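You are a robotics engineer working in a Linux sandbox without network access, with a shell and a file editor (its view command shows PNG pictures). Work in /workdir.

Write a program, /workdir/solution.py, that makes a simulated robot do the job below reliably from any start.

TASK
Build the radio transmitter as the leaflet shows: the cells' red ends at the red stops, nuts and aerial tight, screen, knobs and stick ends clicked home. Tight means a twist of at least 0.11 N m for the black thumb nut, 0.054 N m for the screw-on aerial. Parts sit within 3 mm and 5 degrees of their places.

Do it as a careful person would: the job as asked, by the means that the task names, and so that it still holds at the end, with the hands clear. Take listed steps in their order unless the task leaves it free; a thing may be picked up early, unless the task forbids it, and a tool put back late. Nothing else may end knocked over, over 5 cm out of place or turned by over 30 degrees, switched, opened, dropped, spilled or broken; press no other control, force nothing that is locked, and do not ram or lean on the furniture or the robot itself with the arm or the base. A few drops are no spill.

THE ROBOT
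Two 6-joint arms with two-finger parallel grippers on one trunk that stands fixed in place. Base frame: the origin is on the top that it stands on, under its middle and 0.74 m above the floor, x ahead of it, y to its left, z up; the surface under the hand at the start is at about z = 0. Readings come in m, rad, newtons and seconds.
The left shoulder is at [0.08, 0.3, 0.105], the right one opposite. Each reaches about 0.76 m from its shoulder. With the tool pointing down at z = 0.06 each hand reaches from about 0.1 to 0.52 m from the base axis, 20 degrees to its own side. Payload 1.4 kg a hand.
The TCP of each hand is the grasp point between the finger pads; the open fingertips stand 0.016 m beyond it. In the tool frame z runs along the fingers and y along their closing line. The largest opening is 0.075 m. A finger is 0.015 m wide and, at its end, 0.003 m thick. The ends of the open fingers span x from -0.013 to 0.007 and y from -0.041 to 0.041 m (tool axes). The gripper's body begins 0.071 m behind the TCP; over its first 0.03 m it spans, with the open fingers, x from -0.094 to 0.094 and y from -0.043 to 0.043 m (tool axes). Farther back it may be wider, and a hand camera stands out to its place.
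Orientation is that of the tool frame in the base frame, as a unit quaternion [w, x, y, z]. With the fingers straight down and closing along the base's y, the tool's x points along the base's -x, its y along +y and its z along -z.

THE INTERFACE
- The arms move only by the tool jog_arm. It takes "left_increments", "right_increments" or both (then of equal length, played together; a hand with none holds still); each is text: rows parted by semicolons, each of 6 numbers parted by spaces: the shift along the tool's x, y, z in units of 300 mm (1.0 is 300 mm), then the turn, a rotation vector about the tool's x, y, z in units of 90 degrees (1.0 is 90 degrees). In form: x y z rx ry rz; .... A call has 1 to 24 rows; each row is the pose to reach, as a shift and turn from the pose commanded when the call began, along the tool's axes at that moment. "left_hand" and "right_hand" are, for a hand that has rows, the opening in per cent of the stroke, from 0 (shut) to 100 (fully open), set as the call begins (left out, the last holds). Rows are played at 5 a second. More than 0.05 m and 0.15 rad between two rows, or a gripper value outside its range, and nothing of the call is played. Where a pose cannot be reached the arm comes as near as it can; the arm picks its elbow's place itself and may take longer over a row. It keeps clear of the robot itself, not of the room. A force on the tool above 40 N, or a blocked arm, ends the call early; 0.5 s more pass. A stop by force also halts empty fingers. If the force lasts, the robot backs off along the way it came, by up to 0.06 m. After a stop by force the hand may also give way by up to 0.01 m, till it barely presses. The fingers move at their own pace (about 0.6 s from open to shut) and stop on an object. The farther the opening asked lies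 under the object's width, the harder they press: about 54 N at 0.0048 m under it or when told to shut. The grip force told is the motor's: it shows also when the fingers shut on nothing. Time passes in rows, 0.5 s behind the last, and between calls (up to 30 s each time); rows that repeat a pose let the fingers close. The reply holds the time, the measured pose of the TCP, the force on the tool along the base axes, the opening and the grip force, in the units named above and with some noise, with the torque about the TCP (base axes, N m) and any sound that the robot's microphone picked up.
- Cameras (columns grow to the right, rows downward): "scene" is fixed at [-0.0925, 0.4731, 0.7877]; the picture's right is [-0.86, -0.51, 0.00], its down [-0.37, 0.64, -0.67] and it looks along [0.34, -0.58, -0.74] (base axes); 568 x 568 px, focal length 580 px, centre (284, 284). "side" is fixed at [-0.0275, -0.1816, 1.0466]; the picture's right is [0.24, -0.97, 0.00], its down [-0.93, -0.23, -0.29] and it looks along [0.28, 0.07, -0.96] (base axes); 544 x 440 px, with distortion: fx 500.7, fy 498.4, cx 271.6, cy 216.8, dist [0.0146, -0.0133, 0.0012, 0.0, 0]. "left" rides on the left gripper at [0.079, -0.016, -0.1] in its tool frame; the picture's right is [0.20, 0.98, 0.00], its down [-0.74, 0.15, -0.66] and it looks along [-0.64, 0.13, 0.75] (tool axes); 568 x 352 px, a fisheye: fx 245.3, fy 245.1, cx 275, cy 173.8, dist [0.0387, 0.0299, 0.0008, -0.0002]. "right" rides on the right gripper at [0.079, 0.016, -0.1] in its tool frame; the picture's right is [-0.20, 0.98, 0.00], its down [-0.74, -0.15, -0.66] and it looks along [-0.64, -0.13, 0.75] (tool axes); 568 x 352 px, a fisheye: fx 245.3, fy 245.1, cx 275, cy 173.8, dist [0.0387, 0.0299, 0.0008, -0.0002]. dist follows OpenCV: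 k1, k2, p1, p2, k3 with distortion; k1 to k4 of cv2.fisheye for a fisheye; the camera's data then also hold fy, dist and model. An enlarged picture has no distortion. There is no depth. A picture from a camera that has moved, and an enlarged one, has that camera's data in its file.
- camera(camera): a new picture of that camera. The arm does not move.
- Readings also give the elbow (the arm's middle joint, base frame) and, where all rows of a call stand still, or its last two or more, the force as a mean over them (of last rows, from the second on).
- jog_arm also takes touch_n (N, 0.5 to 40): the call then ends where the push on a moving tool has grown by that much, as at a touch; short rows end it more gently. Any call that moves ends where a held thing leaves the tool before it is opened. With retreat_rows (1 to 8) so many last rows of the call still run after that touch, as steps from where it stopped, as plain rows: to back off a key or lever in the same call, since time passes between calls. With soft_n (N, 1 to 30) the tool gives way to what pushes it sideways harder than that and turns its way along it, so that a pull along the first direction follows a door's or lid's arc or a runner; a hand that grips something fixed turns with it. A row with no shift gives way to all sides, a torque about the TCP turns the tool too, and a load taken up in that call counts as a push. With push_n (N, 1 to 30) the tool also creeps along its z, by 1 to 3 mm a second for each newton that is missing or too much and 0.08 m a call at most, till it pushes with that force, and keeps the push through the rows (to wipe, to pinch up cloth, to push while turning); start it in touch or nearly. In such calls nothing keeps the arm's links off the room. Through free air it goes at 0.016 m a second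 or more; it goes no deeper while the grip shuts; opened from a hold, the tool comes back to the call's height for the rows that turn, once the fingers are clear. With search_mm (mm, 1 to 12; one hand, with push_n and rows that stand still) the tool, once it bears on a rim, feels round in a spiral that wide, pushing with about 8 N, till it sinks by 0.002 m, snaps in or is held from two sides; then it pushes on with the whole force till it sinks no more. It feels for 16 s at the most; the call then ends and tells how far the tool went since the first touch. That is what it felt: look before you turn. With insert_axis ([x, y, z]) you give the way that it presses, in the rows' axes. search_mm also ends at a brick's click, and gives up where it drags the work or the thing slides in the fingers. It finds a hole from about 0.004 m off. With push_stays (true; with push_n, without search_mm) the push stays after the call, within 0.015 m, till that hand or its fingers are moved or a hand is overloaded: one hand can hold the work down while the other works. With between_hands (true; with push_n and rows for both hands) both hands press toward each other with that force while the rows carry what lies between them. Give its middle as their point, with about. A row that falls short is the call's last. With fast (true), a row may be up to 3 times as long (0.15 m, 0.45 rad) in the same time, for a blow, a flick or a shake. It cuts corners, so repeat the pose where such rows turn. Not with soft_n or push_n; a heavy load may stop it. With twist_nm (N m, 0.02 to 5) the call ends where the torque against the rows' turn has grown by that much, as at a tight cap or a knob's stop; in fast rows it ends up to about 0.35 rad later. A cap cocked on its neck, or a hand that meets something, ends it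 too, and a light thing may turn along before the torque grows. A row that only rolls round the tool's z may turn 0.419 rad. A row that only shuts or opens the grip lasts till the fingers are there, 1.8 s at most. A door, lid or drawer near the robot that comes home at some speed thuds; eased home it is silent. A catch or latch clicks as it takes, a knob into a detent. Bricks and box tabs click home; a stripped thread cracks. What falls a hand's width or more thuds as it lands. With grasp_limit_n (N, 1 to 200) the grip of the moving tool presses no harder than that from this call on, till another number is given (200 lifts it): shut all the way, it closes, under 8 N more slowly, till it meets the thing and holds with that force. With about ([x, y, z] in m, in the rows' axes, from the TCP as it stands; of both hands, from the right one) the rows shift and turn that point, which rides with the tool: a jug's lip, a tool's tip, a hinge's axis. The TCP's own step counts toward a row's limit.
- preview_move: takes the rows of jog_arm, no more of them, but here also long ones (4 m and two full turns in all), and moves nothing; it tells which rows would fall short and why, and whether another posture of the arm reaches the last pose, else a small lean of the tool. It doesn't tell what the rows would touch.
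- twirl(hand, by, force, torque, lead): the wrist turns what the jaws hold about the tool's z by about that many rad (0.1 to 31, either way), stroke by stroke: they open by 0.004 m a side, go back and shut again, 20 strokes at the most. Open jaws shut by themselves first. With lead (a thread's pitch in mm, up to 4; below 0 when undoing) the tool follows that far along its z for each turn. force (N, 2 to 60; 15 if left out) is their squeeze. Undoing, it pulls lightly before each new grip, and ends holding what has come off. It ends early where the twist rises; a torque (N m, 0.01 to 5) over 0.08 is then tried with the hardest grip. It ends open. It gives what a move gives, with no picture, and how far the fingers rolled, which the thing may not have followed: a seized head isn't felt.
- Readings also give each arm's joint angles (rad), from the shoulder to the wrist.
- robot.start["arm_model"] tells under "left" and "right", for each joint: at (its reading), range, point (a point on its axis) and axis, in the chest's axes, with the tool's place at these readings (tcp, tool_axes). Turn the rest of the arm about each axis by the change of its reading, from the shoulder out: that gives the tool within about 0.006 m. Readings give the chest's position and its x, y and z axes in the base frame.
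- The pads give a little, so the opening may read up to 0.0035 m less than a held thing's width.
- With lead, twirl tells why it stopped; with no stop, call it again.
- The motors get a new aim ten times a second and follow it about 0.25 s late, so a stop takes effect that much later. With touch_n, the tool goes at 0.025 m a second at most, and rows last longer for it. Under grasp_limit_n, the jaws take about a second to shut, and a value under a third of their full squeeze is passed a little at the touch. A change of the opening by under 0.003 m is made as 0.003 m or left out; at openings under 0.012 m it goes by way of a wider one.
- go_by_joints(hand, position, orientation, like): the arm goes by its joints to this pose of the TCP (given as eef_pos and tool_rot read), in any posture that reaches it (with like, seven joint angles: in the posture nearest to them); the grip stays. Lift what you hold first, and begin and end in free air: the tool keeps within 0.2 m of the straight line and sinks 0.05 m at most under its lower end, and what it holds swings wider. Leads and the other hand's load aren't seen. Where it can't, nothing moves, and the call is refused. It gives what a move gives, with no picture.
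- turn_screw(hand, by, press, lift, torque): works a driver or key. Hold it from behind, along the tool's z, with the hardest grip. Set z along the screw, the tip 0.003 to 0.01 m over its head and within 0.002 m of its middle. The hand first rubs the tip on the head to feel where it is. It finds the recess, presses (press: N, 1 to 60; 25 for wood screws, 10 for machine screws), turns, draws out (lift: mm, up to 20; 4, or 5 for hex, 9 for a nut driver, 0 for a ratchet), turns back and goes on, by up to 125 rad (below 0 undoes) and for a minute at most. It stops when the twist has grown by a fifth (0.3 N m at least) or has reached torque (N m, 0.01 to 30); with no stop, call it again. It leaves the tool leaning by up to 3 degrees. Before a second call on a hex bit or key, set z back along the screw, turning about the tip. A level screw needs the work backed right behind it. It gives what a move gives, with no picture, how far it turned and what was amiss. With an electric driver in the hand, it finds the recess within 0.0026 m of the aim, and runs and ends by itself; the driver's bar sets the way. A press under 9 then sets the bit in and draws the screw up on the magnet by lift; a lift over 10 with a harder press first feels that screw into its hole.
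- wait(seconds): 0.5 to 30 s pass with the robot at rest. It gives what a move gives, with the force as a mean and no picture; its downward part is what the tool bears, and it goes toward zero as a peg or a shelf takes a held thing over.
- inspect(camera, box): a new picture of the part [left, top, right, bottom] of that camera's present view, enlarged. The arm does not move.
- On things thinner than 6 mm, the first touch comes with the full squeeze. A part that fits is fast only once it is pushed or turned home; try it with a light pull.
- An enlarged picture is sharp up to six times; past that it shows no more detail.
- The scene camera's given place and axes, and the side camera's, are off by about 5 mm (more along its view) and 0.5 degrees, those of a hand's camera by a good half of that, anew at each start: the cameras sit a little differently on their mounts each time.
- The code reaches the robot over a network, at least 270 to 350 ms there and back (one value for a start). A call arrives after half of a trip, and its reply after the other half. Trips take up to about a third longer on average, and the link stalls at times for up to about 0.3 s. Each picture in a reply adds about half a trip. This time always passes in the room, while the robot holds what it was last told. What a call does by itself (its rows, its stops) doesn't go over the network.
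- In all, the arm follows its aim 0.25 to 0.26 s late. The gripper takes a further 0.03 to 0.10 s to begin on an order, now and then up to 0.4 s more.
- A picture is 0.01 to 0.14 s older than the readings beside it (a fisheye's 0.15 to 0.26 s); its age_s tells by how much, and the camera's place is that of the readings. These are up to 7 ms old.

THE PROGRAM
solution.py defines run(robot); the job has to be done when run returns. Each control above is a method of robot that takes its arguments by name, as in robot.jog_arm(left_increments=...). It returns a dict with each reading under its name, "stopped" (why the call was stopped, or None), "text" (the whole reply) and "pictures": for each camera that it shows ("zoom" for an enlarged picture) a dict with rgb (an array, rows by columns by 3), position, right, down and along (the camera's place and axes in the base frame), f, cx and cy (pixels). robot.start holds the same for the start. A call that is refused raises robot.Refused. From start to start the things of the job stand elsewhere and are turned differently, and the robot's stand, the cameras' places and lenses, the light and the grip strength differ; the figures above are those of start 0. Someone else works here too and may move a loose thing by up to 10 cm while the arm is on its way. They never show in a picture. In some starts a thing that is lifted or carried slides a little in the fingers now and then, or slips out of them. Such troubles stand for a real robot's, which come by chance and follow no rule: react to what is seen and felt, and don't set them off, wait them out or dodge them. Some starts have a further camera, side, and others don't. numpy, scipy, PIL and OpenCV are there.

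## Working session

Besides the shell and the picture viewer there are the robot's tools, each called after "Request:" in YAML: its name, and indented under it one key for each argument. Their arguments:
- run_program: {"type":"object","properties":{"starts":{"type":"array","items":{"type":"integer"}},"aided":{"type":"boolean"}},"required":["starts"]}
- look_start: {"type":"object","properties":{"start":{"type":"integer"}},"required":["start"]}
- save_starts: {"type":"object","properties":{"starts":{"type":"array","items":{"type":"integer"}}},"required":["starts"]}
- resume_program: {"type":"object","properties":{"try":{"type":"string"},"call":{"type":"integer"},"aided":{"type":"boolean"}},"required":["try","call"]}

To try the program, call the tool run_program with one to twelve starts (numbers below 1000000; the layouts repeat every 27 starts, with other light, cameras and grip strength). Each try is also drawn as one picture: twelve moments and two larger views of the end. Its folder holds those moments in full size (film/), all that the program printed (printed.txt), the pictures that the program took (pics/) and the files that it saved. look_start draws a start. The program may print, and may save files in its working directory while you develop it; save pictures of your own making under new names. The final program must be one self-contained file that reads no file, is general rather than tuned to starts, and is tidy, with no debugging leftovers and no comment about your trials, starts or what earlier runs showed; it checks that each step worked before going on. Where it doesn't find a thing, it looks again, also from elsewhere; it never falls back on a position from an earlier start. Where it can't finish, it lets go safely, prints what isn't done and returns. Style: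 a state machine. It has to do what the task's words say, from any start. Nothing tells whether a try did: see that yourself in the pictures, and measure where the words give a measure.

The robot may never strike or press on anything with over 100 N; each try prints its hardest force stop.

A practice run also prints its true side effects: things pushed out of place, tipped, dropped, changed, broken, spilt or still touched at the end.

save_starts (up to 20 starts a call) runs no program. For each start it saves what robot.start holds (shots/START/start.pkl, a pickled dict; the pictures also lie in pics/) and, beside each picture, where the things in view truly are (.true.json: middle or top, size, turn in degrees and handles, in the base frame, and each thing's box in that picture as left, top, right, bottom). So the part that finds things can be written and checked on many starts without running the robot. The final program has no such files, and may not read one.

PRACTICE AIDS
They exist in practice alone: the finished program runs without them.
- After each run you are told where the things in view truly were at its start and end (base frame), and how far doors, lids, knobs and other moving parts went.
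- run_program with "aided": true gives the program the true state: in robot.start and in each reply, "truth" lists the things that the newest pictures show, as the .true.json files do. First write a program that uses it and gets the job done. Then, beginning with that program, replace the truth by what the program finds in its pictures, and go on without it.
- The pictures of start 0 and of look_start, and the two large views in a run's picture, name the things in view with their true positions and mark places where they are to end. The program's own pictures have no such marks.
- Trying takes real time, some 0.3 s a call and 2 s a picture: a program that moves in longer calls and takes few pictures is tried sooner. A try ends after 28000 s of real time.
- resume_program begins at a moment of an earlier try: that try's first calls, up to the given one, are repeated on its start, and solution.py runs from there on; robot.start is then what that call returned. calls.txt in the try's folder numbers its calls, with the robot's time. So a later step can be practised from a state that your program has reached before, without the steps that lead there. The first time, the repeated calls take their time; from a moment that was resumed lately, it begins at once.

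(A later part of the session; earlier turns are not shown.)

```bash
cd /workdir; cat src/a_head.py src/b_shapes.py
```

```text
"""Builds the radio transmitter of the leaflet with two arms and their hand cameras."""
import itertools
import math

import cv2
import numpy as np
from scipy.spatial.transform import Rotation

cv2.setNumThreads(1)
MM = 0.001
DEG = np.pi / 180
UP = np.array([0.0, 0.0, 1.0])


# ---------------------------------------------------------------- rigid motions

def rot(vector):
    return cv2.Rodrigues(np.asarray(vector, float))[0]


def rot_x(angle):
    c, s = np.cos(angle), np.sin(angle)
    return np.array([[1, 0, 0], [0, c, -s], [0, s, c]])


def rot_y(angle):
    c, s = np.cos(angle), np.sin(angle)
    return np.array([[c, 0, s], [0, 1, 0], [-s, 0, c]])


def rot_z(angle):
    c, s = np.cos(angle), np.sin(angle)
    return np.array([[c, -s, 0], [s, c, 0], [0, 0, 1]])


def rotvec(matrix):
    return Rotation.from_matrix(matrix).as_rotvec()


def frame(turn=None, place=(0, 0, 0)):
    pose = np.eye(4)
    pose[:3, 3] = place
    if turn is not None:
        pose[:3, :3] = turn
    return pose


def inverse(pose):
    return frame(pose[:3, :3].T, -pose[:3, :3].T @ pose[:3, 3])


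def carry(pose, points):
    return np.asarray(points) @ pose[:3, :3].T + pose[:3, 3]


def shifted(pose, shift):
    return frame(pose[:3, :3], pose[:3, 3] + shift)


def nudged(pose, step):
    """The pose shifted by step[:3] and turned by step[3:] about its own origin, in the outer axes."""
    return frame(rot(step[3:]) @ pose[:3, :3], pose[:3, 3] + step[:3])


def gap(pose, other):
    """The step that takes other to pose."""
    return np.r_[pose[:3, 3] - other[:3, 3], rotvec(pose[:3, :3] @ other[:3, :3].T)]


def both_axes(pose):
    """The matrix that takes a step from the pose's own axes to the outer ones."""
    return np.kron(np.eye(2), pose[:3, :3])


def norm(vectors):
    return np.linalg.norm(vectors, axis=-1)


def unit(vectors):
    return vectors / np.maximum(norm(vectors), 1e-12)[..., None]


def wrap(angle):
    return (angle + np.pi) % (2 * np.pi) - np.pi


def heading(vector):
    return math.atan2(vector[1], vector[0])


# ---------------------------------------------------------------- shapes (drawn in mm, kept in m)

def oblong(x, y, z, length, width, radius=0.0):
    corners = []
    for quarter, (sx, sy) in enumerate(((1, 1), (-1, 1), (-1, -1), (1, -1))):
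        for angle in (quarter + np.linspace(0, 1, 5 if radius else 1)) * np.pi / 2:
            corners.append([x + sx * (length / 2 - radius) + radius * np.cos(angle),
                            y + sy * (width / 2 - radius) + radius * np.sin(angle), z])
    return np.array(corners) * MM


def circle(x, y, z, diameter, corners=20):
    angles = np.arange(corners) * 2 * np.pi / corners
    radius = diameter / 2 * (1 + (np.pi / corners) ** 2 / 3)
    return np.c_[x + radius * np.cos(angles), y + radius * np.sin(angles), np.full(corners, z)] * MM


def strewn(outline, pitch):
    """Points along a closed outline, at most pitch mm apart."""
    return np.vstack([np.linspace(start, end, int(norm(end - start) / (pitch * MM)) + 1, endpoint=False)
                      for start, end in zip(outline, np.roll(outline, -1, 0))])


class Solid:
    """A convex body lofted through outlines that have equally many corners, the lowest first."""

    def __init__(self, rings, colour, lines=True):
        self.rings, self.colour, self.lines = np.array(rings), colour, lines
        low, high = self.rings[:-1], self.rings[1:]
        self.sides = unit(np.cross(np.roll(high, -1, 1) - low, high - np.roll(low, -1, 1)))
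        first, last = self.rings[0], self.rings[-1]
        self.ends = unit(np.array([-np.cross(first - first.mean(0), np.roll(first, -1, 0) - first.mean(0)).sum(0),
                                   np.cross(last - last.mean(0), np.roll(last, -1, 0) - last.mean(0)).sum(0)]))
        self.corners = self.rings.reshape(-1, 3)
        self.normals = np.vstack([self.sides.reshape(-1, 3), self.ends])
        self.offsets = (self.corners @ self.normals.T).max(0)
        self.middle = (self.corners.min(0) + self.corners.max(0)) / 2
        self.radius = norm(self.corners - self.middle).max()

    def moved(self, pose):
        return Solid(carry(pose, self.rings), self.colour, self.lines)

    def edges(self):
        """Rows of start, end and the two neighbouring normals; these are zero where the edge is sharp."""
        count = self.rings.shape[1]
        faces = np.concatenate([np.tile(self.ends[0], (1, count, 1)), self.sides, np.tile(self.ends[1], (1, count, 1))])
        around = np.concatenate([self.rings, np.roll(self.rings, -1, 1), faces[:-1], faces[1:]], 2)
        upward = np.concatenate([self.rings[:-1], self.rings[1:], np.roll(self.sides, 1, 1), self.sides], 2)
        rows = np.vstack([around.reshape(-1, 12), upward.reshape(-1, 12)])
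        rows[(rows[:, 6:9] * rows[:, 9:]).sum(1) < 0.8, 6:] = 0
        return rows

    def faces(self):
        low, high = self.rings[:-1], self.rings[1:]
        quads = np.stack([low, np.roll(low, -1, 1), np.roll(high, -1, 1), high], 2).reshape(-1, 4, 3)
        return list(quads) + [self.rings[0], self.rings[-1]]


class Mark:
    """An outline on a face, filled with a colour or not."""

    def __init__(self, outline, colour=None, lines=True):
        self.outline, self.colour, self.lines = outline, colour, lines

    def moved(self, pose):
        return Mark(carry(pose, self.outline), self.colour, self.lines)

    def edges(self):
        return np.c_[self.outline, np.roll(self.outline, -1, 0), np.zeros((len(self.outline), 6))]


class Line(Mark):
    """An outline that is not closed."""

    def edges(self):
        return super().edges()[:-1]


def block(x, y, foot, top, length, width, colour, radius=0.0, lines=True):
    return Solid([oblong(x, y, z, length, width, radius) for z in (foot, top)], colour, lines)


def rod(x, y, colour, *steps, lines=True):
    """A round body through the given pairs of height and diameter."""
    return Solid([circle(x, y, z, diameter) for z, diameter in steps], colour, lines)


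def fence(x, y, foot, top, length, width, wall, colour):
    """Four walls round a pocket, given by their outer size."""
    walls = [block(x + side * (length - wall) / 2, y, foot, top, wall, width, colour, lines=False) for side in (-1, 1)]
    walls += [block(x, y + side * (width - wall) / 2, foot, top, length, wall, colour, lines=False) for side in (-1, 1)]
    return walls + [Mark(oblong(x, y, top, length - inset, width - inset)) for inset in (0, 2 * wall)]


def hidden(solids, points, eye):
    """Tells for each point whether a solid lies between it and the eye."""
    blocked = np.zeros(len(points), bool)
    rays = points - eye
    directions = unit(rays)
    for solid in solids:
        towards = solid.middle - eye
        near = np.flatnonzero((towards @ towards - (directions @ towards) ** 2 < solid.radius ** 2) & ~blocked)
        if len(near):
            rate = rays[near] @ solid.normals.T
            rate[np.abs(rate) < 1e-12] = 1e-12
            crossing = (solid.offsets - 0.12 * MM - solid.normals @ eye) / rate
            enters = np.where(rate < 0, crossing, 0).max(1)
            leaves = np.where(rate > 0, crossing, 1).min(1)
            blocked[near] = enters < np.minimum(leaves, 1)
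    return blocked


def depth_in(solids, points):
    """How deep the deepest of the points lies in a solid; below zero it is the clearance."""
    deepest = -0.05
    for solid in solids:
        near = points[norm(points - solid.middle) < solid.radius - deepest]
        if len(near):
            deepest = max(deepest, (solid.offsets - near @ solid.normals.T).min(1).max())
    return deepest


class Shape:
    """Solids and marks, with points strewn along their edges."""

    def __init__(self, pieces, pitch=1.0):
        self.pieces = pieces
        self.solids = [piece for piece in pieces if isinstance(piece, Solid)]
        self.corners = np.vstack([solid.corners for solid in self.solids])
        self.low, self.high = self.corners.min(0), self.corners.max(0)
        self.middle = (self.low + self.high) / 2
        self.box = np.array(list(itertools.product(*zip(self.low, self.high))))
        self.edges = np.vstack([piece.edges() for piece in pieces if piece.lines])
        counts = np.maximum(np.rint(norm(self.edges[:, 3:6] - self.edges[:, :3]) / (pitch * MM)), 1).astype(int)
        self.owner = np.repeat(np.arange(len(counts)), counts)
        self.share = np.concatenate([(np.arange(count) + 0.5) / count for count in counts])
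        rows = self.edges[self.owner]
        self.points = rows[:, :3] + (rows[:, 3:6] - rows[:, :3]) * self.share[:, None]
        self.tangents = unit(rows[:, 3:6] - rows[:, :3])
        self.flanks = rows[:, 6:].reshape(-1, 2, 3)

    def visible(self, eye):
        """The numbers of the edge points that show from the eye."""
        facing = (self.flanks * (eye - self.points)[:, None]).sum(2)
        shown = np.flatnonzero(facing[:, 0] * facing[:, 1] <= 0)
        return shown[~hidden(self.solids, self.points[shown], eye)]


    def skin(self, count):
        """About that many points spread over the outer faces, with their normals and colours."""
        chance = np.random.default_rng(0)
        fans = [(face.mean(0), first, second, normal, solid.colour) for solid in self.solids
                for face, normal in zip(solid.faces(), solid.normals) for first, second in zip(face, np.roll(face, -1, 0))]
        hubs, firsts, seconds, normals, colours = map(np.array, zip(*fans))
        areas = np.cumsum(norm(np.cross(firsts - hubs, seconds - hubs)))
        drawn = np.searchsorted(areas, (np.arange(count) + 0.5) * areas[-1] / count)
        out, along = 0.92 * chance.random((count, 1)) ** 0.5, chance.random((count, 1))
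        points = hubs[drawn] + out * (along * firsts[drawn] + (1 - along) * seconds[drawn] - hubs[drawn])
        normals, colours = normals[drawn], colours[drawn].astype(object)
        for mark in self.pieces:
            if isinstance(mark, Mark) and mark.colour:
                sides = np.cross(np.roll(mark.outline, -1, 0) - mark.outline, points[:, None] - mark.outline)[..., 2]
                colours[(sides > 0).all(1) & (np.abs(points[:, 2] - mark.outline[0, 2]) < 0.01 * MM)] = mark.colour
        outer = np.array([depth_in(self.solids, point[None]) < 0 for point in points + 0.3 * MM * normals])
        return points[outer], normals[outer], colours[outer]
```

```bash
cd /workdir; cat src/c_parts.py
```

```text
# ---------------------------------------------------------------- the gripper (tool frame)

DOWN = np.diag([-1.0, 1.0, -1.0])
FINGERTIP = 16 * MM
STROKE = 75 * MM
FINGER_LEVELS, FINGER_BACK, FINGER_FRONT, FINGER_THICKNESS = np.array([
    [-63, -91, 9.0, 23.0], [-51, -91, 8.4, 22.0], [-48, -70, 8.2, 21.0], [-41, -55, 7.8, 18.0], [-30, -42, 7.4, 13.8],
    [-15, -29.7, 6.9, 8.0], [16, -5.75, 5.85, 2.8]]).T


def finger_ring(z, side):
    back, front, thickness = (np.interp(z, FINGER_LEVELS, row) for row in (FINGER_BACK, FINGER_FRONT, FINGER_THICKNESS))
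    return oblong((back + front) / 2, side * thickness / 2, z, front - back, thickness)


def finger_outline(side):
    """The rim of an open finger as the hand's camera sees it."""
    rim = np.array([[-29.74, 0, -15], [-5.74, 0, 16], [5.85, 0, 16], [5.85, 2.82, 16], [6.8, 7.07, -12.12], [7.73, 17.64, -40]])
    return Line((rim * MM + [0, STROKE / 2, 0]) * [1, side, 1])


class Cloud:
    """Points on the gripper; those on the fingers move with the opening."""

    def __init__(self, levels, pitch, fixed=()):
        fingers = [np.vstack([strewn(finger_ring(z, side), pitch) for z in levels]) for side in (-1, 1)]
        self.points = np.vstack(fingers + list(fixed))
        self.sides = np.zeros_like(self.points)
        self.sides[:2 * len(fingers[0]), 1] = np.repeat([-0.5, 0.5], len(fingers[0]))

    def at(self, opening):
        return self.points + self.sides * opening


FINGER_SOLIDS = {side: [Solid([finger_ring(low, side), finger_ring(high, side)], "dark")
                        for low, high in zip(FINGER_LEVELS, FINGER_LEVELS[1:])] for side in (-1, 1)}
FINGER_ENDS = Cloud(np.arange(16, -31, -2), 2.5)
HAND_BODY = Cloud([-30, -36, -42, -48, -51, -63], 9, [
    strewn(oblong(-44, 0, -68, 78, 90), 9), strewn(oblong(-52, 0, -112, 88, 58), 9), circle(-44, 0, -140, 60),
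    strewn(oblong(30, 0, -112, 95, 36), 9), strewn(oblong(87, 0, -93, 1, 56), 9), strewn(oblong(100, 0, -108, 1, 56), 9)])
HAND_ROUGH = Cloud([16, 6, -4, -15, -24], 9, [])


# ---------------------------------------------------------------- the parts (z up from their feet)

def casing(top, length, width, colour):
    return Solid([oblong(0, 0, 0, length, width), oblong(0, 0, top - 0.6, length, width),
                  oblong(0, 0, top, length - 1.2, width - 1.2)], colour)


def back_shell():
    pieces = [block(0, 0, 0, 3, 170, 140, "dark", 14, lines=False), Mark(oblong(0, 0, 0, 170, 140, 14)),
              Mark(oblong(0, 0, 17, 170, 140, 14)), Mark(oblong(0, 0, 17, 164, 134, 11))]
    outer, inner = oblong(0, 0, 0, 170, 140, 14), oblong(0, 0, 0, 164, 134, 11)
    for first in range(0, len(outer)):
        second = (first + 1) % len(outer)
        ring = np.array([outer[first], outer[second], inner[second], inner[first]])
        pieces.append(Solid([ring, ring + 17 * MM * UP], "dark", lines=False))
    pieces += fence(0, 52, 3, 14, 41.2, 29.2, 2.2, "dark")
    for side, pin in ((-1, -40), (1, 34)):
        pieces += fence(side * 42, 14, 3, 12, 49.2, 49.2, 2.2, "dark") + fence(side * 60, 52, 3, 15, 23.2, 23.2, 2.2, "dark")
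        pieces += [rod(side * 74.5, -3, "dark", (3, 10), (17, 10)), rod(side * 74.5, -3, "dark", (17, 5), (48.5, 5), (52, 2.9)),
                   rod(pin, -28, "dark", (3, 12.6), (12.5, 12.6)), rod(pin, -28, "dark", (12.5, 4.1), (17, 4.1), (19.3, 2.4))]
        for end in (-1, 1):
            x = side * 35.5 + end * 22
            pieces += [block(x, -55.3, 3, 9.7, 8, 18.8, "dark"), block(x, -66, 3, 19, 8, 2.6, "dark"),
                       block(x, -44.6, 3, 19, 8, 2.6, "dark"),
                       block(side * 35.5 + end * 34.3, -55.3, 3, 22.7, 2.5, 14, "red" if end > 0 else "silver")]
    return pieces


def face_shell():
    pieces = [block(0, 0, 0, 22.8, 170, 140, "white", 14), block(0, 6, 22.8, 37.6, 12.1, 19.7, "white"),
              Mark(circle(0, 50.8, 22.8, 11.3), "dark"), Mark(oblong(0, -28, 22.8, 49.3, 18.1, 2.9), "dark")]
    for side in (-1, 1):
        pieces += [Mark(oblong(side * 42, 14, 22.8, 38.1, 38.1, 2.8), "dark"), Mark(circle(side * 60, 51.8, 22.8, 10.9), "dark"),
                   Mark(circle(side * 74.5, -3, 22.8, 5.8), "dark"), Mark(circle(side * 54, -28, 22.8, 11.1), "dark")]
    return pieces


def board():
    pieces = [block(0, 0, 0, 2, 134, 26, "green", 2.2), block(41.9, 0, 2, 7.6, 7, 22, "white"),
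              Mark(circle(-40, 0, 2, 5.56)), Mark(circle(34, 0, 2, 5.56)), Mark(oblong(0, 0, 2, 30, 11), "dark", lines=False)]
    for x in (-54, 54):
        pieces += [block(x, 0, 2, 10.3, 12.7, 12.7, "silver"), rod(x, 0, "dark", (10.3, 8.1), (26.2, 8.1)),
                   rod(x, 0, "silver", (26.2, 5.85), (36.4, 5.85), (38, 3.75))]
    return pieces + fence(0, 0, 2, 10, 31.1, 12.15, 2, "dark")


def screen():
    return [Solid([oblong(0, 0, 10, 55.8, 22.4), oblong(0, 0, 19.2, 55.8, 22.4), oblong(0, 0, 20, 54.2, 20.8)], "dark"),
            block(-25.1, 0, 0, 10, 4.8, 20.2, "dark"), block(25.1, 0, 0, 10, 4.8, 20.2, "dark"),
            block(0, 11.7, 12, 20, 40, 2.5, "orange"), Mark(oblong(0, -1.2, 20, 50, 15.2), "white")] + [
        Mark(oblong(x, -7.2 + height / 2, 20, 6, height), "dark")
        for x, height in ((-15.9, 5.7), (-5.5, 11.7), (5.0, 8.5), (15.5, 11.7))]


def cell():
    return [rod(0, 0, "green", (-32.25, 18), (22.1, 18)), rod(0, 0, "red", (22.1, 18), (32.25, 18)),
            Mark(circle(0, 0, 32.25, 7.5), "silver"), Mark(circle(0, 0, -32.25, 13.7), "silver")]


def toggle():
    return [casing(27.1, 16, 16, "green"), rod(0, 0, "silver", (27.1, 8), (36.4, 8)), rod(0, 0, "silver", (36.4, 3.5), (41, 3.5)),
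            rod(0, 0, "dark", (41, 6.55), (49.5, 6.55), (51.5, 3.8))]


def module():
    return [casing(25.2, 34, 22, "orange"), rod(0, 0, "gold", (25.2, 8.9), (35.35, 8.9)),
            rod(0, 0, "gold", (35.35, 6), (42.3, 6), (44.3, 4))]


def gimbal(colour):
    return [casing(28.3, 42, 42, "dark"), block(0, 0, 28.3, 33.25, 35.1, 35.1, colour, 6), Mark(circle(0, 0, 33.25, 26.75)),
            rod(0, 0, "dark", (33.25, 26.75), (36.25, 18.7), (37.25, 8), lines=False), rod(0, 0, "silver", (36.25, 8), (39.8, 8)),
            rod(0, 0, "silver", (39.8, 4), (48.3, 4), (49.5, 2.2))] + [
        Mark(circle(x, y, 33.5, 2.95, 8)) for x in (-13, 13) for y in (-13, 13)]


def nut():
    return [rod(0, 0, "dark", (0, 13.2), (8.5, 13.2)), rod(0, 0, "dark", (8.5, 21.6), (18, 21.6)), Mark(circle(0, 0, 18, 5.6))]


def knob():
    return [rod(0, 0, "yellow", (0, 17.9), (11.4, 17.9)), rod(0, 0, "yellow", (11.4, 16.8), (13.7, 16.8), (14.75, 14.7))]


def stick_end():
    return [rod(0, 0, "silver", (0, 12), (10.45, 12)), rod(0, 0, "silver", (10.45, 13.5), (20.8, 13.5)),
            Mark(circle(0, 0, 0, 5.2), "dark"), Mark(circle(0, 0, 20.8, 1.8, 8))]


def aerial():
    return [rod(0, 0, "gold", (0, 14), (10, 14)), rod(0, 0, "dark", (10, 11.5), (20, 11.5)),
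            rod(0, 0, "dark", (20, 9), (46, 9), (48, 6))]


def cell_tray():
    return [block(0, 0, 0, 3.5, 62, 72, "white")] + [block(x, y + dy, 3.5, 11, 5, 3, "white")
                                                     for x in (-22, 22) for y in (-24, 24) for dy in (-10.5, 10.5)]


class Grip:
    """A way to hold a part: the tool's pose in the part's frame and the width between the pads."""

    def __init__(self, pose, width, lean, cost):
        self.pose, self.width, self.lean, self.cost = pose, width, lean, cost


class Kind:
    """A kind of thing. turns is how often it repeats about its z (0: round); sites are where the pads may go.

    A site is a point, the heading of the closing line, the width there, how far the fingertips reach
    past the point, and the leans of the tool from the part's z, all in mm and degrees.
    """

    def __init__(self, name, pieces, turns, sites=(), stances=((0, 0),), count=1):
        self.name, self.turns, self.count = name, turns, count
        self.shape = Shape(pieces, np.clip(np.ptp(Shape(pieces, 9).corners, axis=0).max() / (70 * MM), 0.5, 1.5))
        self.size = norm(self.shape.high - self.shape.low)
        self.skin = self.shape.skin(500 if self.size > 0.1 else 260)
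        self.stances = [self.resting(rot_y(pitch * DEG) @ rot_z(roll * DEG)) for pitch, roll in stances]
        self.grips = [grip for rank, site in enumerate(sites) for grip in self.grips_at(rank, *site)]

    def resting(self, turn):
        """The pose so turned that rests on the table with its middle over the origin."""
        middle = turn @ self.shape.middle
        return frame(turn, [-middle[0], -middle[1], -(self.shape.corners @ turn[2]).min()])

    def spins(self, pose):
        """The poses that the part can't be told from; a lying round part gets its y level."""
        if self.turns:
            angles = np.arange(self.turns) * 2 * np.pi / self.turns
        elif abs(pose[2, 2]) > 0.7:
            angles = np.arange(18) * 20 * DEG
        else:
            angles = math.atan2(pose[2, 1], pose[2, 0]) + np.array([0, np.pi])
        return np.array([pose @ frame(rot_z(angle)) for angle in angles])

    def grips_at(self, rank, point, closing, width, bite, leans):
        for flip, lean in itertools.product((0,) if self.turns % 2 == 0 else (0, 180), leans):
            turn = rot_z((closing + flip - 90) * DEG) @ DOWN @ rot_y(lean * DEG)
            hand = np.vstack([cloud.at((width + 3) * MM) for cloud in (FINGER_ENDS, HAND_BODY)])
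            for depth in np.arange(bite, -0.1, -0.5):
                pose = frame(turn, np.array(point) * MM) @ frame(None, [0, 0, depth * MM - FINGERTIP])
                tools = [spun @ pose for stance in self.stances for spun in self.spins(stance)]
                lowest = [carry(tool, FINGER_ENDS.at(width * MM))[:, 2].min() for tool in tools if tool[2, 2] < -0.6]
                if lowest and min(lowest) > 1.1 * MM and depth_in(self.shape.solids, carry(pose, hand)) < -0.2 * MM:
                    yield Grip(pose, width * MM, lean, 0.15 * rank)
                    break


UPRIGHT = (0, 20, -20, 38, -38)
TURNING = (40, 70, -70, 90, -90, 110, -110, 140, -140, 160, -160, 180)
LYING, ANY_SIDE = ((0, 0), (90, 0), (180, 0)), ((0, 0), (90, 0), (90, 90))
BACK = Kind("back shell", back_shell(), 1, [((0, 4, 8), 0, 40.8, 4, UPRIGHT)])
FACE = Kind("face shell", face_shell(), 1, [((0, 6, 30), 0, 12.1, 5.5, UPRIGHT), ((0, 6, 30), 90, 19.7, 5.5, UPRIGHT)])
BOARD = Kind("board", board(), 1, [((0, 0, 7), 90, 12.15, 4, UPRIGHT), ((0, 0, 7), 0, 31.1, 4, UPRIGHT)])
SCREEN = Kind("screen", screen(), 1, [((0, 0, 15), 90, 24.1, 6, UPRIGHT), ((0, 0, 15), 0, 55.8, 6, UPRIGHT + TURNING)])
CELL = Kind("cell", cell(), 0, [((0, 0, 0), 90, 18, 2.5, (90, -90, 70, -70, 110, -110, 52, -52, 128, -128))], ((90, 0),), 2)
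TOGGLE = Kind("toggle", toggle(), 4, [((0, 0, 20), 90, 16, 5, UPRIGHT + TURNING)], ((0, 0), (90, 0)), 2)
MODULE = Kind("module", module(), 2, [((0, 0, 19), 90, 22, 4, UPRIGHT + TURNING), ((0, 0, 19), 0, 34, 4, UPRIGHT + TURNING)], ANY_SIDE)
RED_GIMBAL, BLUE_GIMBAL = (Kind(colour + " gimbal", gimbal(colour), 4, [((0, 0, 21), 90, 42, 5, UPRIGHT + TURNING)], ((0, 0), (90, 0)))
                           for colour in ("red", "blue"))
NUT = Kind("thumb nut", nut(), 0, [((0, 0, 13.5), 90, 21.8, 5.5, UPRIGHT + TURNING)], LYING, 2)
KNOB = Kind("knob", knob(), 0, [((0, 0, 8), 90, 17.9, 5, UPRIGHT + TURNING)], LYING, 2)
STICK_END = Kind("stick end", stick_end(), 0, [((0, 0, 15.5), 90, 13.5, 5, UPRIGHT + TURNING)], LYING, 2)
AERIAL = Kind("aerial", aerial(), 0, [((0, 0, 6), 90, 14, 3.5, (0, 20, -20)), ((0, 0, 16), 90, 11.5, 4, TURNING)], LYING[:2])
TRAY = Kind("cell tray", cell_tray(), 2)


class Step:
    """A part's seat in the back shell's frame, how high above it the part first meets its guide, and what makes it fast."""

    def __init__(self, kind, place, rise, finish=None, turn=None):
        self.kind, self.seat, self.rise, self.finish = kind, frame(turn, np.array(place) * MM), rise * MM, finish


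STEPS = [Step(BOARD, (0, -28, 12.5), 7), Step(SCREEN, (0, -28, 14.5), 8, "click"),
         *(Step(CELL, (x, -55.3, 18.7), 13, turn=rot_y(90 * DEG)) for x in (-35.5, 35.5)),
         *(Step(TOGGLE, (x, 52, 3), 12) for x in (-60, 60)), Step(MODULE, (0, 52, 3), 11),
         Step(RED_GIMBAL, (-42, 14, 3), 9), Step(BLUE_GIMBAL, (42, 14, 3), 9), Step(FACE, (0, 0, 17), 19),
         *(Step(NUT, (x, -3, 39.8), 12.2, "screw") for x in (-74.5, 74.5)),
         *(Step(KNOB, (x, -28, 40.5), 10, "click") for x in (-54, 54)),
         *(Step(STICK_END, (x, 14, 42.8), 10, "click") for x in (-42, 42)), Step(AERIAL, (0, 52, 38.4), 9, "screw")]
```

```bash
cd /workdir; cat src/d_vision.py src/e_arm.py src/f_world.py src/g_hand.py
```

```text
# ---------------------------------------------------------------- pictures and edge fitting

class Picture:
    """A picture with its lens; pose is the camera's place in the base frame."""

    def __init__(self, data):
        self.rgb = np.asarray(data["rgb"])
        axes = Rotation.from_matrix(np.array([data["right"], data["down"], data["along"]]).T).as_matrix()
        self.pose = frame(axes, data["position"])
        self.focal = np.array([data["f"], data.get("fy") or data["f"]], float)
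        self.centre = np.array([data["cx"], data["cy"]], float) - 0.5
        self.size = np.array(self.rgb.shape[1::-1])
        self.model = data.get("model")
        self.dist = data.get("dist")
        self.tones = cv2.GaussianBlur(np.log(self.rgb.astype(np.float32) + 25), (0, 0), 1.0)

    def bend(self, angle):
        """The distance from the centre, in focal lengths, of a ray at that angle from the axis."""
        if self.model == "fisheye":
            return angle * (1 + sum(k * angle ** (2 * i + 2) for i, k in enumerate(self.dist)))
        slope = np.tan(np.minimum(angle, 1.5))
        if self.dist is None:
            return slope
        square = np.minimum(slope, 1.2) ** 2
        return slope * (1 + self.dist[0] * square + self.dist[1] * square ** 2)

    def project(self, points):
        seen = (points - self.pose[:3, 3]) @ self.pose[:3, :3]
        across = np.maximum(norm(seen[..., :2]), 1e-9)
        spread = self.bend(np.minimum(np.arctan2(across, seen[..., 2]), 1.6)) / across
        return seen[..., :2] * spread[..., None] * self.focal + self.centre

    def rays(self, pixels):
        flat = (np.asarray(pixels, float) - self.centre) / self.focal
        spread = np.maximum(norm(flat), 1e-9)
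        angles = np.linspace(0, 1.45, 1500)
        angle = np.interp(spread, self.bend(angles), angles)
        seen = np.concatenate([flat * (np.sin(angle) / spread)[..., None], np.cos(angle)[..., None]], -1)
        return seen @ self.pose[:3, :3].T

    def on_level(self, pixels, height):
        rays = self.rays(pixels)
        return self.pose[:3, 3] + rays * ((height - self.pose[2, 3]) / np.minimum(rays[..., 2:], -0.05))

    def holds(self, pixels, margin=2):
        return np.all((pixels >= margin) & (pixels <= self.size - 1 - margin), -1)

    @staticmethod
    def sample(image, pixels):
        grid = pixels.reshape(-1, pixels.shape[-2], 2).astype(np.float32)
        found = cv2.remap(image, grid, None, cv2.INTER_LINEAR, borderMode=cv2.BORDER_REPLICATE)
        return found.reshape(pixels.shape[:-1] + image.shape[2:])


class Outline:
    """The edge points of a shape that should show in a picture, given what stands in front of it."""

    def __init__(self, picture, shape, pose, screens=(), most=700):
        self.picture = picture
        eye = picture.pose[:3, 3]
        shown = shape.visible(carry(inverse(pose), eye))
        shown = shown[picture.holds(picture.project(carry(pose, shape.points[shown])), 4)]
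        for solids, place in screens:
            local = inverse(place)
            shown = shown[~hidden(solids, carry(local @ pose, shape.points[shown]), carry(local, eye))]
        sight = unit(carry(inverse(pose), eye) - shape.points[shown])
        shown = shown[np.abs((sight * shape.tangents[shown]).sum(1)) < 0.96]
        if len(shown) > most:
            shown = shown[np.linspace(0, len(shown) - 1, most).astype(int)]
        self.numbers, self.points, self.tangents = shown, shape.points[shown], shape.tangents[shown]

    def drawn(self, pose):
        """The pixels of the points and the normals of their edges."""
        pixels = self.picture.project(carry(pose, self.points))
        along = unit(self.picture.project(carry(pose, self.points + self.tangents * 0.2 * MM)) - pixels)
        return pixels, along[:, ::-1] * [1, -1]

    def rates(self, pose, normals):
        """How far each point moves across its edge, in pixels, for a step of the pose."""
        places = carry(pose, self.points)
        pixels = self.picture.project(places)
        slopes = np.stack([((self.picture.project(places + axis * 1e-5) - pixels) * normals).sum(1) / 1e-5
                           for axis in np.eye(3)], 1)
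        return np.c_[slopes, np.cross(places - pose[:3, 3], slopes)]

    def steps(self, pixels, normals, reach):
        """The places and strengths of the steps of tone that lie across each edge point."""
        across = np.arange(-reach - 2, reach + 3)
        along = normals[:, ::-1] * [1, -1]
        grid = (pixels[:, None, None] + np.array([-1.5, 0, 1.5])[:, None, None] * along[:, None, None]
                + across[:, None] * normals[:, None, None])
        profile = self.picture.sample(self.picture.tones, grid).mean(1)
        slope = np.sqrt(((profile[:, 2:] - profile[:, :-2]) ** 2).mean(2)) / 2
        before, here, after = slope[:, :-2], slope[:, 1:-1], slope[:, 2:]
        peak = (here >= before) & (here > after) & (here > 0.008)
        places = across[2:-2] + 0.5 * (before - after) / np.minimum(before - 2 * here + after, -1e-9)
        return np.where(peak, places, 1e3), np.where(peak, here, 0)


class Fit:
    """A pose fitted to the edges in one picture, with the share of edge points met and what they tell."""

    def __init__(self, picture, shape, pose, spread, screens=(), reaches=(8, 4, 2)):
        self.picture, self.pose, self.score, self.count = picture, pose, 0.0, 0
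        self.weight = np.zeros((6, 6))
        prior = np.diag(np.asarray(spread, float) ** -2) if np.ndim(spread) == 1 else np.linalg.inv(spread)
        for reach in reaches:
            outline = Outline(picture, shape, self.pose, screens)
            self.count = len(outline.points)
            if self.count < 12:
                self.score = 0.0
                return
            pixels, normals = outline.drawn(self.pose)
            rates = outline.rates(self.pose, normals)
            places, strengths = outline.steps(pixels, normals, reach + 1)
            worth = np.sqrt(np.minimum(strengths / 0.05, 1))
            behind, step = gap(self.pose, pose), np.zeros(6)
            for width in np.geomspace(reach * 0.6, max(reach * 0.25, 0.7), 6):
                misses = places - (rates @ step)[:, None]
                pull = worth * np.exp(-0.5 * (misses / width) ** 2)
                weights = pull.sum(1)
                aims = (pull * places).sum(1) / np.maximum(weights, 1e-9)
                weights = np.minimum(weights, 1) / (width ** 2 * max(6.0, self.count / 25))
                self.weight = rates.T @ (rates * weights[:, None])
                step = np.linalg.solve(self.weight + prior, rates.T @ (weights * aims) - prior @ behind)
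            self.pose = nudged(self.pose, step)
        misses = places - (rates @ step)[:, None]
        self.met = (worth * np.exp(-0.5 * (misses / 1.2) ** 2)).max(1)
        self.score, self.outline = float(self.met.mean()), outline


def slide(picture, shape, pose, reach, screens=()):
    """The pose shifted across the view, by up to reach pixels, to where its edges meet most contrast."""
    outline = Outline(picture, shape, pose, screens, most=300)
    if len(outline.points) < 12:
        return pose, 0.0
    pixels, normals = outline.drawn(pose)
    if not hasattr(picture, "contrast"):
        across, down = (cv2.Sobel(picture.tones, cv2.CV_32F, *order, scale=1 / 8) for order in ((1, 0), (0, 1)))
        picture.contrast = []
        for angle in np.arange(8) * np.pi / 8:
            along, aside = (np.sqrt(((across * np.cos(a) + down * np.sin(a)) ** 2).mean(2, dtype=np.float32))
                            for a in (angle, angle + np.pi / 2))
            strength = np.clip((along - aside - 0.004) / 0.03, 0, 1).astype(np.float32)
            picture.contrast.append(cv2.GaussianBlur(cv2.dilate(strength, np.ones((3, 3))), (0, 0), 1.0))
    total = np.zeros((2 * reach + 1, 2 * reach + 1), np.float32)
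    bins = np.rint(np.arctan2(normals[:, 1], normals[:, 0]) / np.pi * 8).astype(int) % 8
    for (u, v), number in zip(np.rint(pixels).astype(int), bins):
        left, top = max(u - reach, 0), max(v - reach, 0)
        patch = picture.contrast[number][top:v + reach + 1, left:u + reach + 1]
        total[top - v + reach:, left - u + reach:][:patch.shape[0], :patch.shape[1]] += patch
    row, column = np.unravel_index(total.argmax(), total.shape)
    eye, middle = picture.pose[:3, 3], carry(pose, outline.points.mean(0))
    moved = eye + picture.rays(picture.project(middle) + [column - reach, row - reach]) * norm(middle - eye)
    return shifted(pose, moved - middle), float(total.max()) / len(pixels)



# ---------------------------------------------------------------- the arms and how far their readings are off

SHOULDER, UPPER_ARM, FOREARM, WRIST, TOOL = 0.02, 0.264, (-0.06, 0, 0.245), 0.074, (0.044, 0, 0.1664)
LINKS = ((2, (0, 0, 0)), (1, (SHOULDER, 0, 0)), (1, (0, 0, UPPER_ARM)), (1, FOREARM), (0, (0, 0, WRIST)), (2, (0, 0, 0)))
LIMITS = np.array([[-2.58, 2.58], [-1.536, 2.059], [0.035, 3.054], [-1.536, 1.536], [-1.536, 1.536], [-2.059, 2.059]])
MASSES = ((1, 1.47, (0, 0, 0.13)), (2, 1.0, (-0.05, 0, 0.12)), (3, 0.47, (0, 0, 0.05)), (4, 0.4, (0, 0, 0.02)),
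          (5, 0.7, (0.01, 0, 0.07)))
PLAY = 0.1 * DEG


def chain(joints):
    """The frames of the six links and of the tool, seen from the arm's foot, for rows of joint angles."""
    joints = np.atleast_2d(joints)
    frames = np.tile(np.eye(4), (7, len(joints), 1, 1))
    for number, (axis, offset) in enumerate(LINKS):
        first, second, step = (axis + 1) % 3, (axis + 2) % 3, frames[number]
        step[:, first, first] = step[:, second, second] = np.cos(joints[:, number])
        step[:, second, first] = np.sin(joints[:, number])
        step[:, first, second] = -step[:, second, first]
        step[:, :3, 3] = offset
        if number:
            frames[number] = frames[number - 1] @ step
    frames[6] = frames[5] @ frame(None, TOOL)
    return frames


def joint_axes(frames):
    return np.array([frames[number, :, :3, axis] for number, (axis, _) in enumerate(LINKS)])


def weight_torques(frames):
    torques = np.zeros(frames.shape[1:2] + (6,))
    axes = joint_axes(frames)
    for link, mass, centre in MASSES:
        lever = frames[link, :, :3, :3] @ centre + frames[link, :, :3, 3] - frames[:link + 1, :, :3, 3]
        moment = lever[..., 0] * axes[:link + 1, :, 1] - lever[..., 1] * axes[:link + 1, :, 0]
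        torques[:, :link + 1] += 9.81 * mass * moment.T
    return torques


def joints_for(poses):
    """The joint angles for tool poses seen from the arm's foot; the arm is stretched where one is too far."""
    x, y, z = np.moveaxis(poses[..., :3, 3] - poses[..., :3, :3] @ TOOL, -1, 0)
    swing = np.arctan2(y, x)
    cos, sin = np.cos(swing)[..., None], np.sin(swing)[..., None]
    ahead, aside = cos * poses[..., 0, :3] + sin * poses[..., 1, :3], cos * poses[..., 1, :3] - sin * poses[..., 0, :3]
    pitch = np.arctan2(ahead[..., 2], poses[..., 2, 2]) % (2 * np.pi)
    out, up = np.hypot(x, y) - SHOULDER - WRIST * np.sin(pitch), z - WRIST * np.cos(pitch)
    forearm = math.hypot(FOREARM[0], FOREARM[2])
    bend = np.arccos(np.clip((out ** 2 + up ** 2 - UPPER_ARM ** 2 - forearm ** 2) / (2 * UPPER_ARM * forearm), -1, 1))
    shoulder = np.arctan2(out, up) - np.arctan2(forearm * np.sin(bend), UPPER_ARM + forearm * np.cos(bend))
    elbow = bend + math.atan2(-FOREARM[0], FOREARM[2])
    return np.stack([swing, shoulder, elbow, pitch - shoulder - elbow, -np.arcsin(np.clip(aside[..., 2], -1, 1)),
                     np.arctan2(aside[..., 0], aside[..., 1])], -1)


def joint_room(joints):
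    """How far, in rad, the arm is from a joint's stop or from being stretched."""
    return np.minimum(np.minimum(joints - LIMITS[:, 0], LIMITS[:, 1] - joints).min(-1), (joints[..., 2] - 0.45) / 2)


class Arm:
    """Turns the motors' readings into true poses and back.

    The errors are the joints' offsets, their sag under weight, the shift and tilt of the arm's foot,
    and the shift and turn of the camera about the fingertips.
    """

    USUAL = np.r_[np.zeros(6), np.array([0, 0.06, -0.08, 0.55, 0.85, 0.1]) * DEG, 0, 0, -3 * MM, 0, -0.9 * DEG, np.zeros(6)]
    SPREAD = np.r_[np.array([0.6, 0.8, 1.5, 2.5, 2.0, 2.0, 0.01, 0.06, 0.15, 0.3, 0.4, 0.15]) * DEG,
                   np.array([10, 3, 2]) * MM, [0.4 * DEG] * 2, [0.25 * MM] * 3, [0.3 * DEG] * 3]

    def __init__(self, foot, mount):
        self.foot, self.mount, self.errors = np.array(foot), mount, self.USUAL.copy()

    def stand(self):
        return frame(rot([*self.errors[15:17], 0]), self.foot + self.errors[12:15])

    def camera(self):
        """The camera's pose in the tool frame."""
        tips = frame(None, [0, 0, FINGERTIP])
        return nudged(tips, self.errors[17:]) @ inverse(tips) @ self.mount

    def give(self, joints, play=0.0):
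        """How far the links stand from where the motors are."""
        give = self.errors[:6] + self.errors[6:12] * weight_torques(chain(joints))
        give[:, 0] += play
        return give

    def links(self, joints, play=0.0):
        return self.stand() @ chain(joints + self.give(joints, play))

    def joints(self, poses, play=0.0):
        """The motors' angles that bring the tool to true poses."""
        links = joints_for(inverse(self.stand()) @ poses)
        return links - self.give(links - self.give(links), play).reshape(links.shape)

    def rates(self, joints, frames, points):
        """How points that the camera carries along shift and turn with each error."""
        count, tool = len(points), frames[6]
        tips = tool[:, :3, 3] + FINGERTIP * tool[:, :3, 2]
        outer, own = np.tile(np.eye(3)[:, None], (1, count, 1)), tool[:, :3, :3].transpose(2, 0, 1)

        def turning(axes, pivots):
            return np.concatenate([np.cross(axes, points - pivots), axes], 2)

        def shifting(axes):
            return np.concatenate([axes, 0 * axes], 2)

        by_joints = turning(joint_axes(frames), frames[:6, :, :3, 3])
        return np.concatenate([by_joints, by_joints * weight_torques(chain(joints)).T[..., None], shifting(outer),
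                               turning(outer[:2], self.foot), shifting(own), turning(own, tips)]).transpose(1, 2, 0)


class Calibration:
    """Finds the arms' errors from sightings of things that stand upright on the table."""

    def __init__(self, arms):
        self.arms, self.sightings, self.spots = arms, {arm: [] for arm in arms}, []
        self.doubt = np.diag(np.tile(Arm.SPREAD, len(arms)) ** 2)

    def new_spot(self, pose):
        self.spots.append([pose[0, 3], pose[1, 3], heading(pose[:3, 0])])
        return len(self.spots) - 1

    def add(self, arm, joints, play, spot, seen, doubt):
        """Notes a thing's pose and its covariance, both in the camera's frame."""
        self.sightings[arm].append((joints, play, spot, seen, doubt))

    def errors_of(self, arm):
        first = len(Arm.SPREAD) * self.arms.index(arm)
        return np.arange(first, first + len(Arm.SPREAD))

    def doubt_at(self, arm, joints, point):
        """The covariance of a pose at that point, as the arm's camera would report it."""
        rates = arm.rates(joints, arm.links(joints), point[None])[0]
        return rates @ self.doubt[np.ix_(*[self.errors_of(arm)] * 2)] @ rates.T

    def solve(self, rounds=2):
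        shared = len(Arm.SPREAD) * len(self.arms)
        for _ in range(rounds):
            prior = np.r_[np.tile(Arm.SPREAD, len(self.arms)) ** -2, np.ones(3 * len(self.spots))]
            normal, pull = np.diag(prior), np.zeros(len(prior))
            for arm in self.arms:
                own = self.errors_of(arm)
                pull[own] = (Arm.USUAL - arm.errors) * prior[own]
                for spot, rates, weight, miss in self.misses(arm):
                    columns = np.r_[own, shared + 3 * spot + np.arange(3)]
                    rates = np.c_[rates, -np.eye(6)[:, [0, 1, 5]]]
                    weighted = rates.T @ weight / (1 + miss @ weight @ miss / 25)
                    normal[np.ix_(columns, columns)] += weighted @ rates
                    pull[columns] += weighted @ miss
            doubt = np.linalg.inv(normal)
            step, self.doubt = doubt @ pull, doubt[:shared, :shared]
            for arm in self.arms:
                arm.errors = arm.errors + step[self.errors_of(arm)]
            self.spots = list(np.reshape(self.spots, (-1, 3)) + step[shared:].reshape(-1, 3))

    def misses(self, arm):
        if not self.sightings[arm]:
            return []
        joints, play, spots, seen, doubts = map(np.array, zip(*self.sightings[arm]))
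        frames = arm.links(joints, play)
        cameras = frames[6] @ arm.camera()
        poses, standing = cameras @ seen, np.array(self.spots)[spots]
        turns = Rotation.from_rotvec(standing[:, 2:] * UP) * Rotation.from_matrix(poses[:, :3, :3]).inv()
        misses = np.c_[standing * [1, 1, 0] - poses[:, :3, 3], turns.as_rotvec()]
        axes = np.array([both_axes(camera) for camera in cameras])
        weights = np.linalg.inv(axes @ doubts @ axes.transpose(0, 2, 1))
        return zip(spots, arm.rates(joints, frames, poses[:, :3, 3]), weights, misses)


# ---------------------------------------------------------------- what stands on the table

class Thing:
    """A loose thing. doubt is how far, in m, it may be from its pose; spot numbers it for the calibration."""

    def __init__(self, kind, pose, doubt):
        self.kind, self.shape, self.pose, self.doubt, self.spot = kind, kind.shape, pose, doubt, None

    @property
    def middle(self):
        return carry(self.pose, self.shape.middle)

    def put(self, pose, doubt):
        self.pose, self.doubt, self.spot = pose, doubt, None


def disc(radius):
    steps = np.arange(-int(radius), int(radius) + 1)
    return (np.hypot(*np.meshgrid(steps, steps)) <= radius).astype(np.uint8)


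class Relief:
    """The heights over the table in cells of 1 mm, and widened copies of them for bulkier parts of the arms."""

    CORNER, CELLS, TALL = np.array([-0.4, -1.0]), (1240, 1900), 1.0

    def __init__(self, room, feet, things):
        heights = np.zeros(self.CELLS, np.float32)
        hulls = [carry(thing.pose, solid.corners) for thing in things for solid in thing.shape.solids]
        for corners in sorted(hulls, key=lambda hull: hull[:, 2].max()):
            self.draw(heights, corners)
        heights = np.maximum(heights, room)
        self.wide = cv2.dilate(cv2.dilate(heights, np.ones((9, 9)))[::8, ::8], disc(5))
        heights = np.maximum(heights, feet)
        self.fine = cv2.dilate(heights, disc(1.5))
        self.coarse = cv2.dilate(cv2.dilate(heights, np.ones((3, 3)))[::2, ::2], disc(3))

    @classmethod
    def draw(cls, heights, corners):
        cells = np.rint((corners[:, 1::-1] - cls.CORNER[::-1]) / MM * 16).astype(np.int32)
        cv2.fillConvexPoly(heights, cv2.convexHull(cells), float(corners[:, 2].max()), shift=4)

    def over(self, heights, points):
        """How high the lowest of the points is over one of the maps."""
        cells = np.rint((points[..., :2] - self.CORNER) / (MM * round(self.CELLS[0] / len(heights)))).astype(int)
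        cells = np.clip(cells, 0, np.array(heights.shape) - 1)
        return (points[..., 2] - heights[cells[..., 0], cells[..., 1]]).min(-1)


def fixtures(feet):
    """The heights of the camera post, and those of the arms' feet."""
    post, plates = np.zeros((2,) + Relief.CELLS, np.float32)
    Relief.draw(post, circle(0, 0, 65, 108))
    Relief.draw(post, oblong(-150, 0, 1000, 350, 60))
    for x, y, _ in np.array(feet) / MM:
        Relief.draw(plates, oblong(x, y, 22, 74, 202))
        Relief.draw(plates, circle(x, y, 150, 84))
    return post, plates


# ---------------------------------------------------------------- moving and looking with a hand

class Hand:
    """One arm with its gripper and camera. All poses here are true ones, not the motors' readings."""

    def __init__(self, body, name, side):
        self.body, self.name, self.side = body, name, side
        self.foot = np.array([0.06, 0.3 * side, 0.105])
        self.joints, self.play = None, 0.0
        self.load, self.in_hand, self.anchor = None, None, None
        self.read(body.reply)
        self.lens = Picture(body.reply["pictures"][name])
        self.arm = Arm(self.foot, inverse(self.reading) @ self.lens.pose)

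    def read(self, reply):
        w, x, y, z = reply[self.name + "_tool_rot"]
        self.reading = frame(Rotation.from_quat([x, y, z, w]).as_matrix(), reply[self.name + "_eef_pos"])
        self.opening = reply[self.name + "_opening"]
        self.swing_to(joints_for(shifted(self.reading, -self.foot)))

    def swing_to(self, joints):
        if self.joints is not None:
            self.play = float(np.clip(self.play + self.joints[0] - joints[0], -PLAY, PLAY))
        self.joints = joints

    @property
    def pose(self):
        return self.arm.links(self.joints, self.play)[6, 0]

    @property
    def eye(self):
        return self.pose @ self.arm.camera()

    def fingers(self):
        """The fingers as things that hide others."""
        pose = self.pose
        return [(solids, pose @ frame(None, [0, side * self.opening / 2, 0])) for side, solids in FINGER_SOLIDS.items()]

    def joints_to(self, pose):
        joints = self.arm.joints(pose, self.play)
        swing = joints[0] - self.joints[0]
        return joints if abs(swing) < 0.04 * DEG else self.arm.joints(pose, -math.copysign(PLAY, swing))

    def follow(self, path, opening=None, **options):
        """Plays rows of joint angles, and tells why they were stopped, if they were."""
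        if opening is not None:
            options[self.name + "_hand"] = float(np.clip(100 * opening / STROKE, 0, 100))
        for first in range(0, len(path), 24):
            rows = np.array(path[first:first + 24])
            steps = inverse(shifted(self.reading, -self.foot)) @ chain(rows)[6]
            numbers = np.c_[steps[:, :3, 3] / 0.3, rotvec(steps[:, :3, :3]) / (np.pi / 2)]
            options[self.name + "_increments"] = ";".join(" ".join(f"{n:.6f}" for n in row) for row in numbers)
            for joints in rows[:-1] if len(options) < 3 else ():
                self.swing_to(joints)
            if self.body.call("jog_arm", **options)["stopped"]:
                return self.body.reply["stopped"]
        return None

    def travel(self, waypoints, opening=None):
        """Goes by the joints through the waypoints."""
        path, last = [], self.joints
        for joints in waypoints:
            fine = np.linspace(last, joints, 200)
            poses = chain(fine)[6]
            turns = np.linalg.norm(np.diff(poses[:, :3, :3], axis=0), axis=(1, 2)) / 2 ** 0.5
            rows = np.r_[0, np.cumsum(np.maximum(norm(np.diff(poses[:, :3, 3], axis=0)) / 0.042, turns / 0.135))]
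            count = int(rows[-1]) + 1
            path += list(last + np.outer(np.interp(np.arange(1, count + 1) * rows[-1] / count, rows, np.linspace(0, 1, 200)),
                                         joints - last))
            last = joints
        return self.follow(path + [last], opening)

    def glide(self, pose, stride=0.02, rest=1, opening=None, **options):
        """Goes straight to the pose."""
        start = self.pose
        step = gap(pose, start)
        count = int(max(norm(step[:3]) / stride, norm(step[3:]) / 0.1)) + 1
        joints = self.joints_to(pose)
        path = [self.arm.joints(nudged(start, step * share), self.play) for share in np.arange(1, count) / count]
        return self.follow(path + [joints] * (1 + rest), opening, **options)

    def settle(self, pose, within=0.4 * MM, tries=3):
        """Takes up what the soft joints have left of the way to the pose."""
        for _ in range(tries):
            step = gap(pose, self.pose)
            if norm(step[:3]) < within and norm(step[3:]) < 0.6 * DEG:
                return
            if self.glide(pose, rest=0):
                return

    def set_opening(self, opening):
        return self.follow([self.joints] * 2, opening)

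    def picture(self, points=None):
        """A picture enlarged to the points, or the whole view."""
        self.lens.pose = self.eye
        if points is None:
            data = self.body.robot.camera(camera=self.name)["pictures"][self.name]
        else:
            pixels = np.clip(self.lens.project(points), 0, self.lens.size)
            side = np.clip(np.ptp(pixels, axis=0).max(), 64, 300)
            corner = np.clip((pixels.min(0) + pixels.max(0) - side) / 2, 0, self.lens.size - side)
            box = [int(n) for n in (*corner, *(corner + side))]
            data = self.body.robot.inspect(camera=self.name, box=box)["pictures"]["zoom"]
        picture = Picture(data)
        picture.pose, picture.hand, picture.joints, picture.play = self.eye, self, self.joints, self.play
        picture.tool, picture.fingers = self.pose, self.fingers()
        return picture


class Body:
    """The robot's two hands and its last reply."""

    def __init__(self, robot):
        self.robot, self.reply = robot, robot.start
        self.hands = [Hand(self, "left", 1), Hand(self, "right", -1)]

    def call(self, control, **arguments):
        self.reply = getattr(self.robot, control)(**arguments)
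        for hand in self.hands:
            hand.read(self.reply)
        return self.reply

    def other(self, hand):
        return self.hands[1 - self.hands.index(hand)]
```

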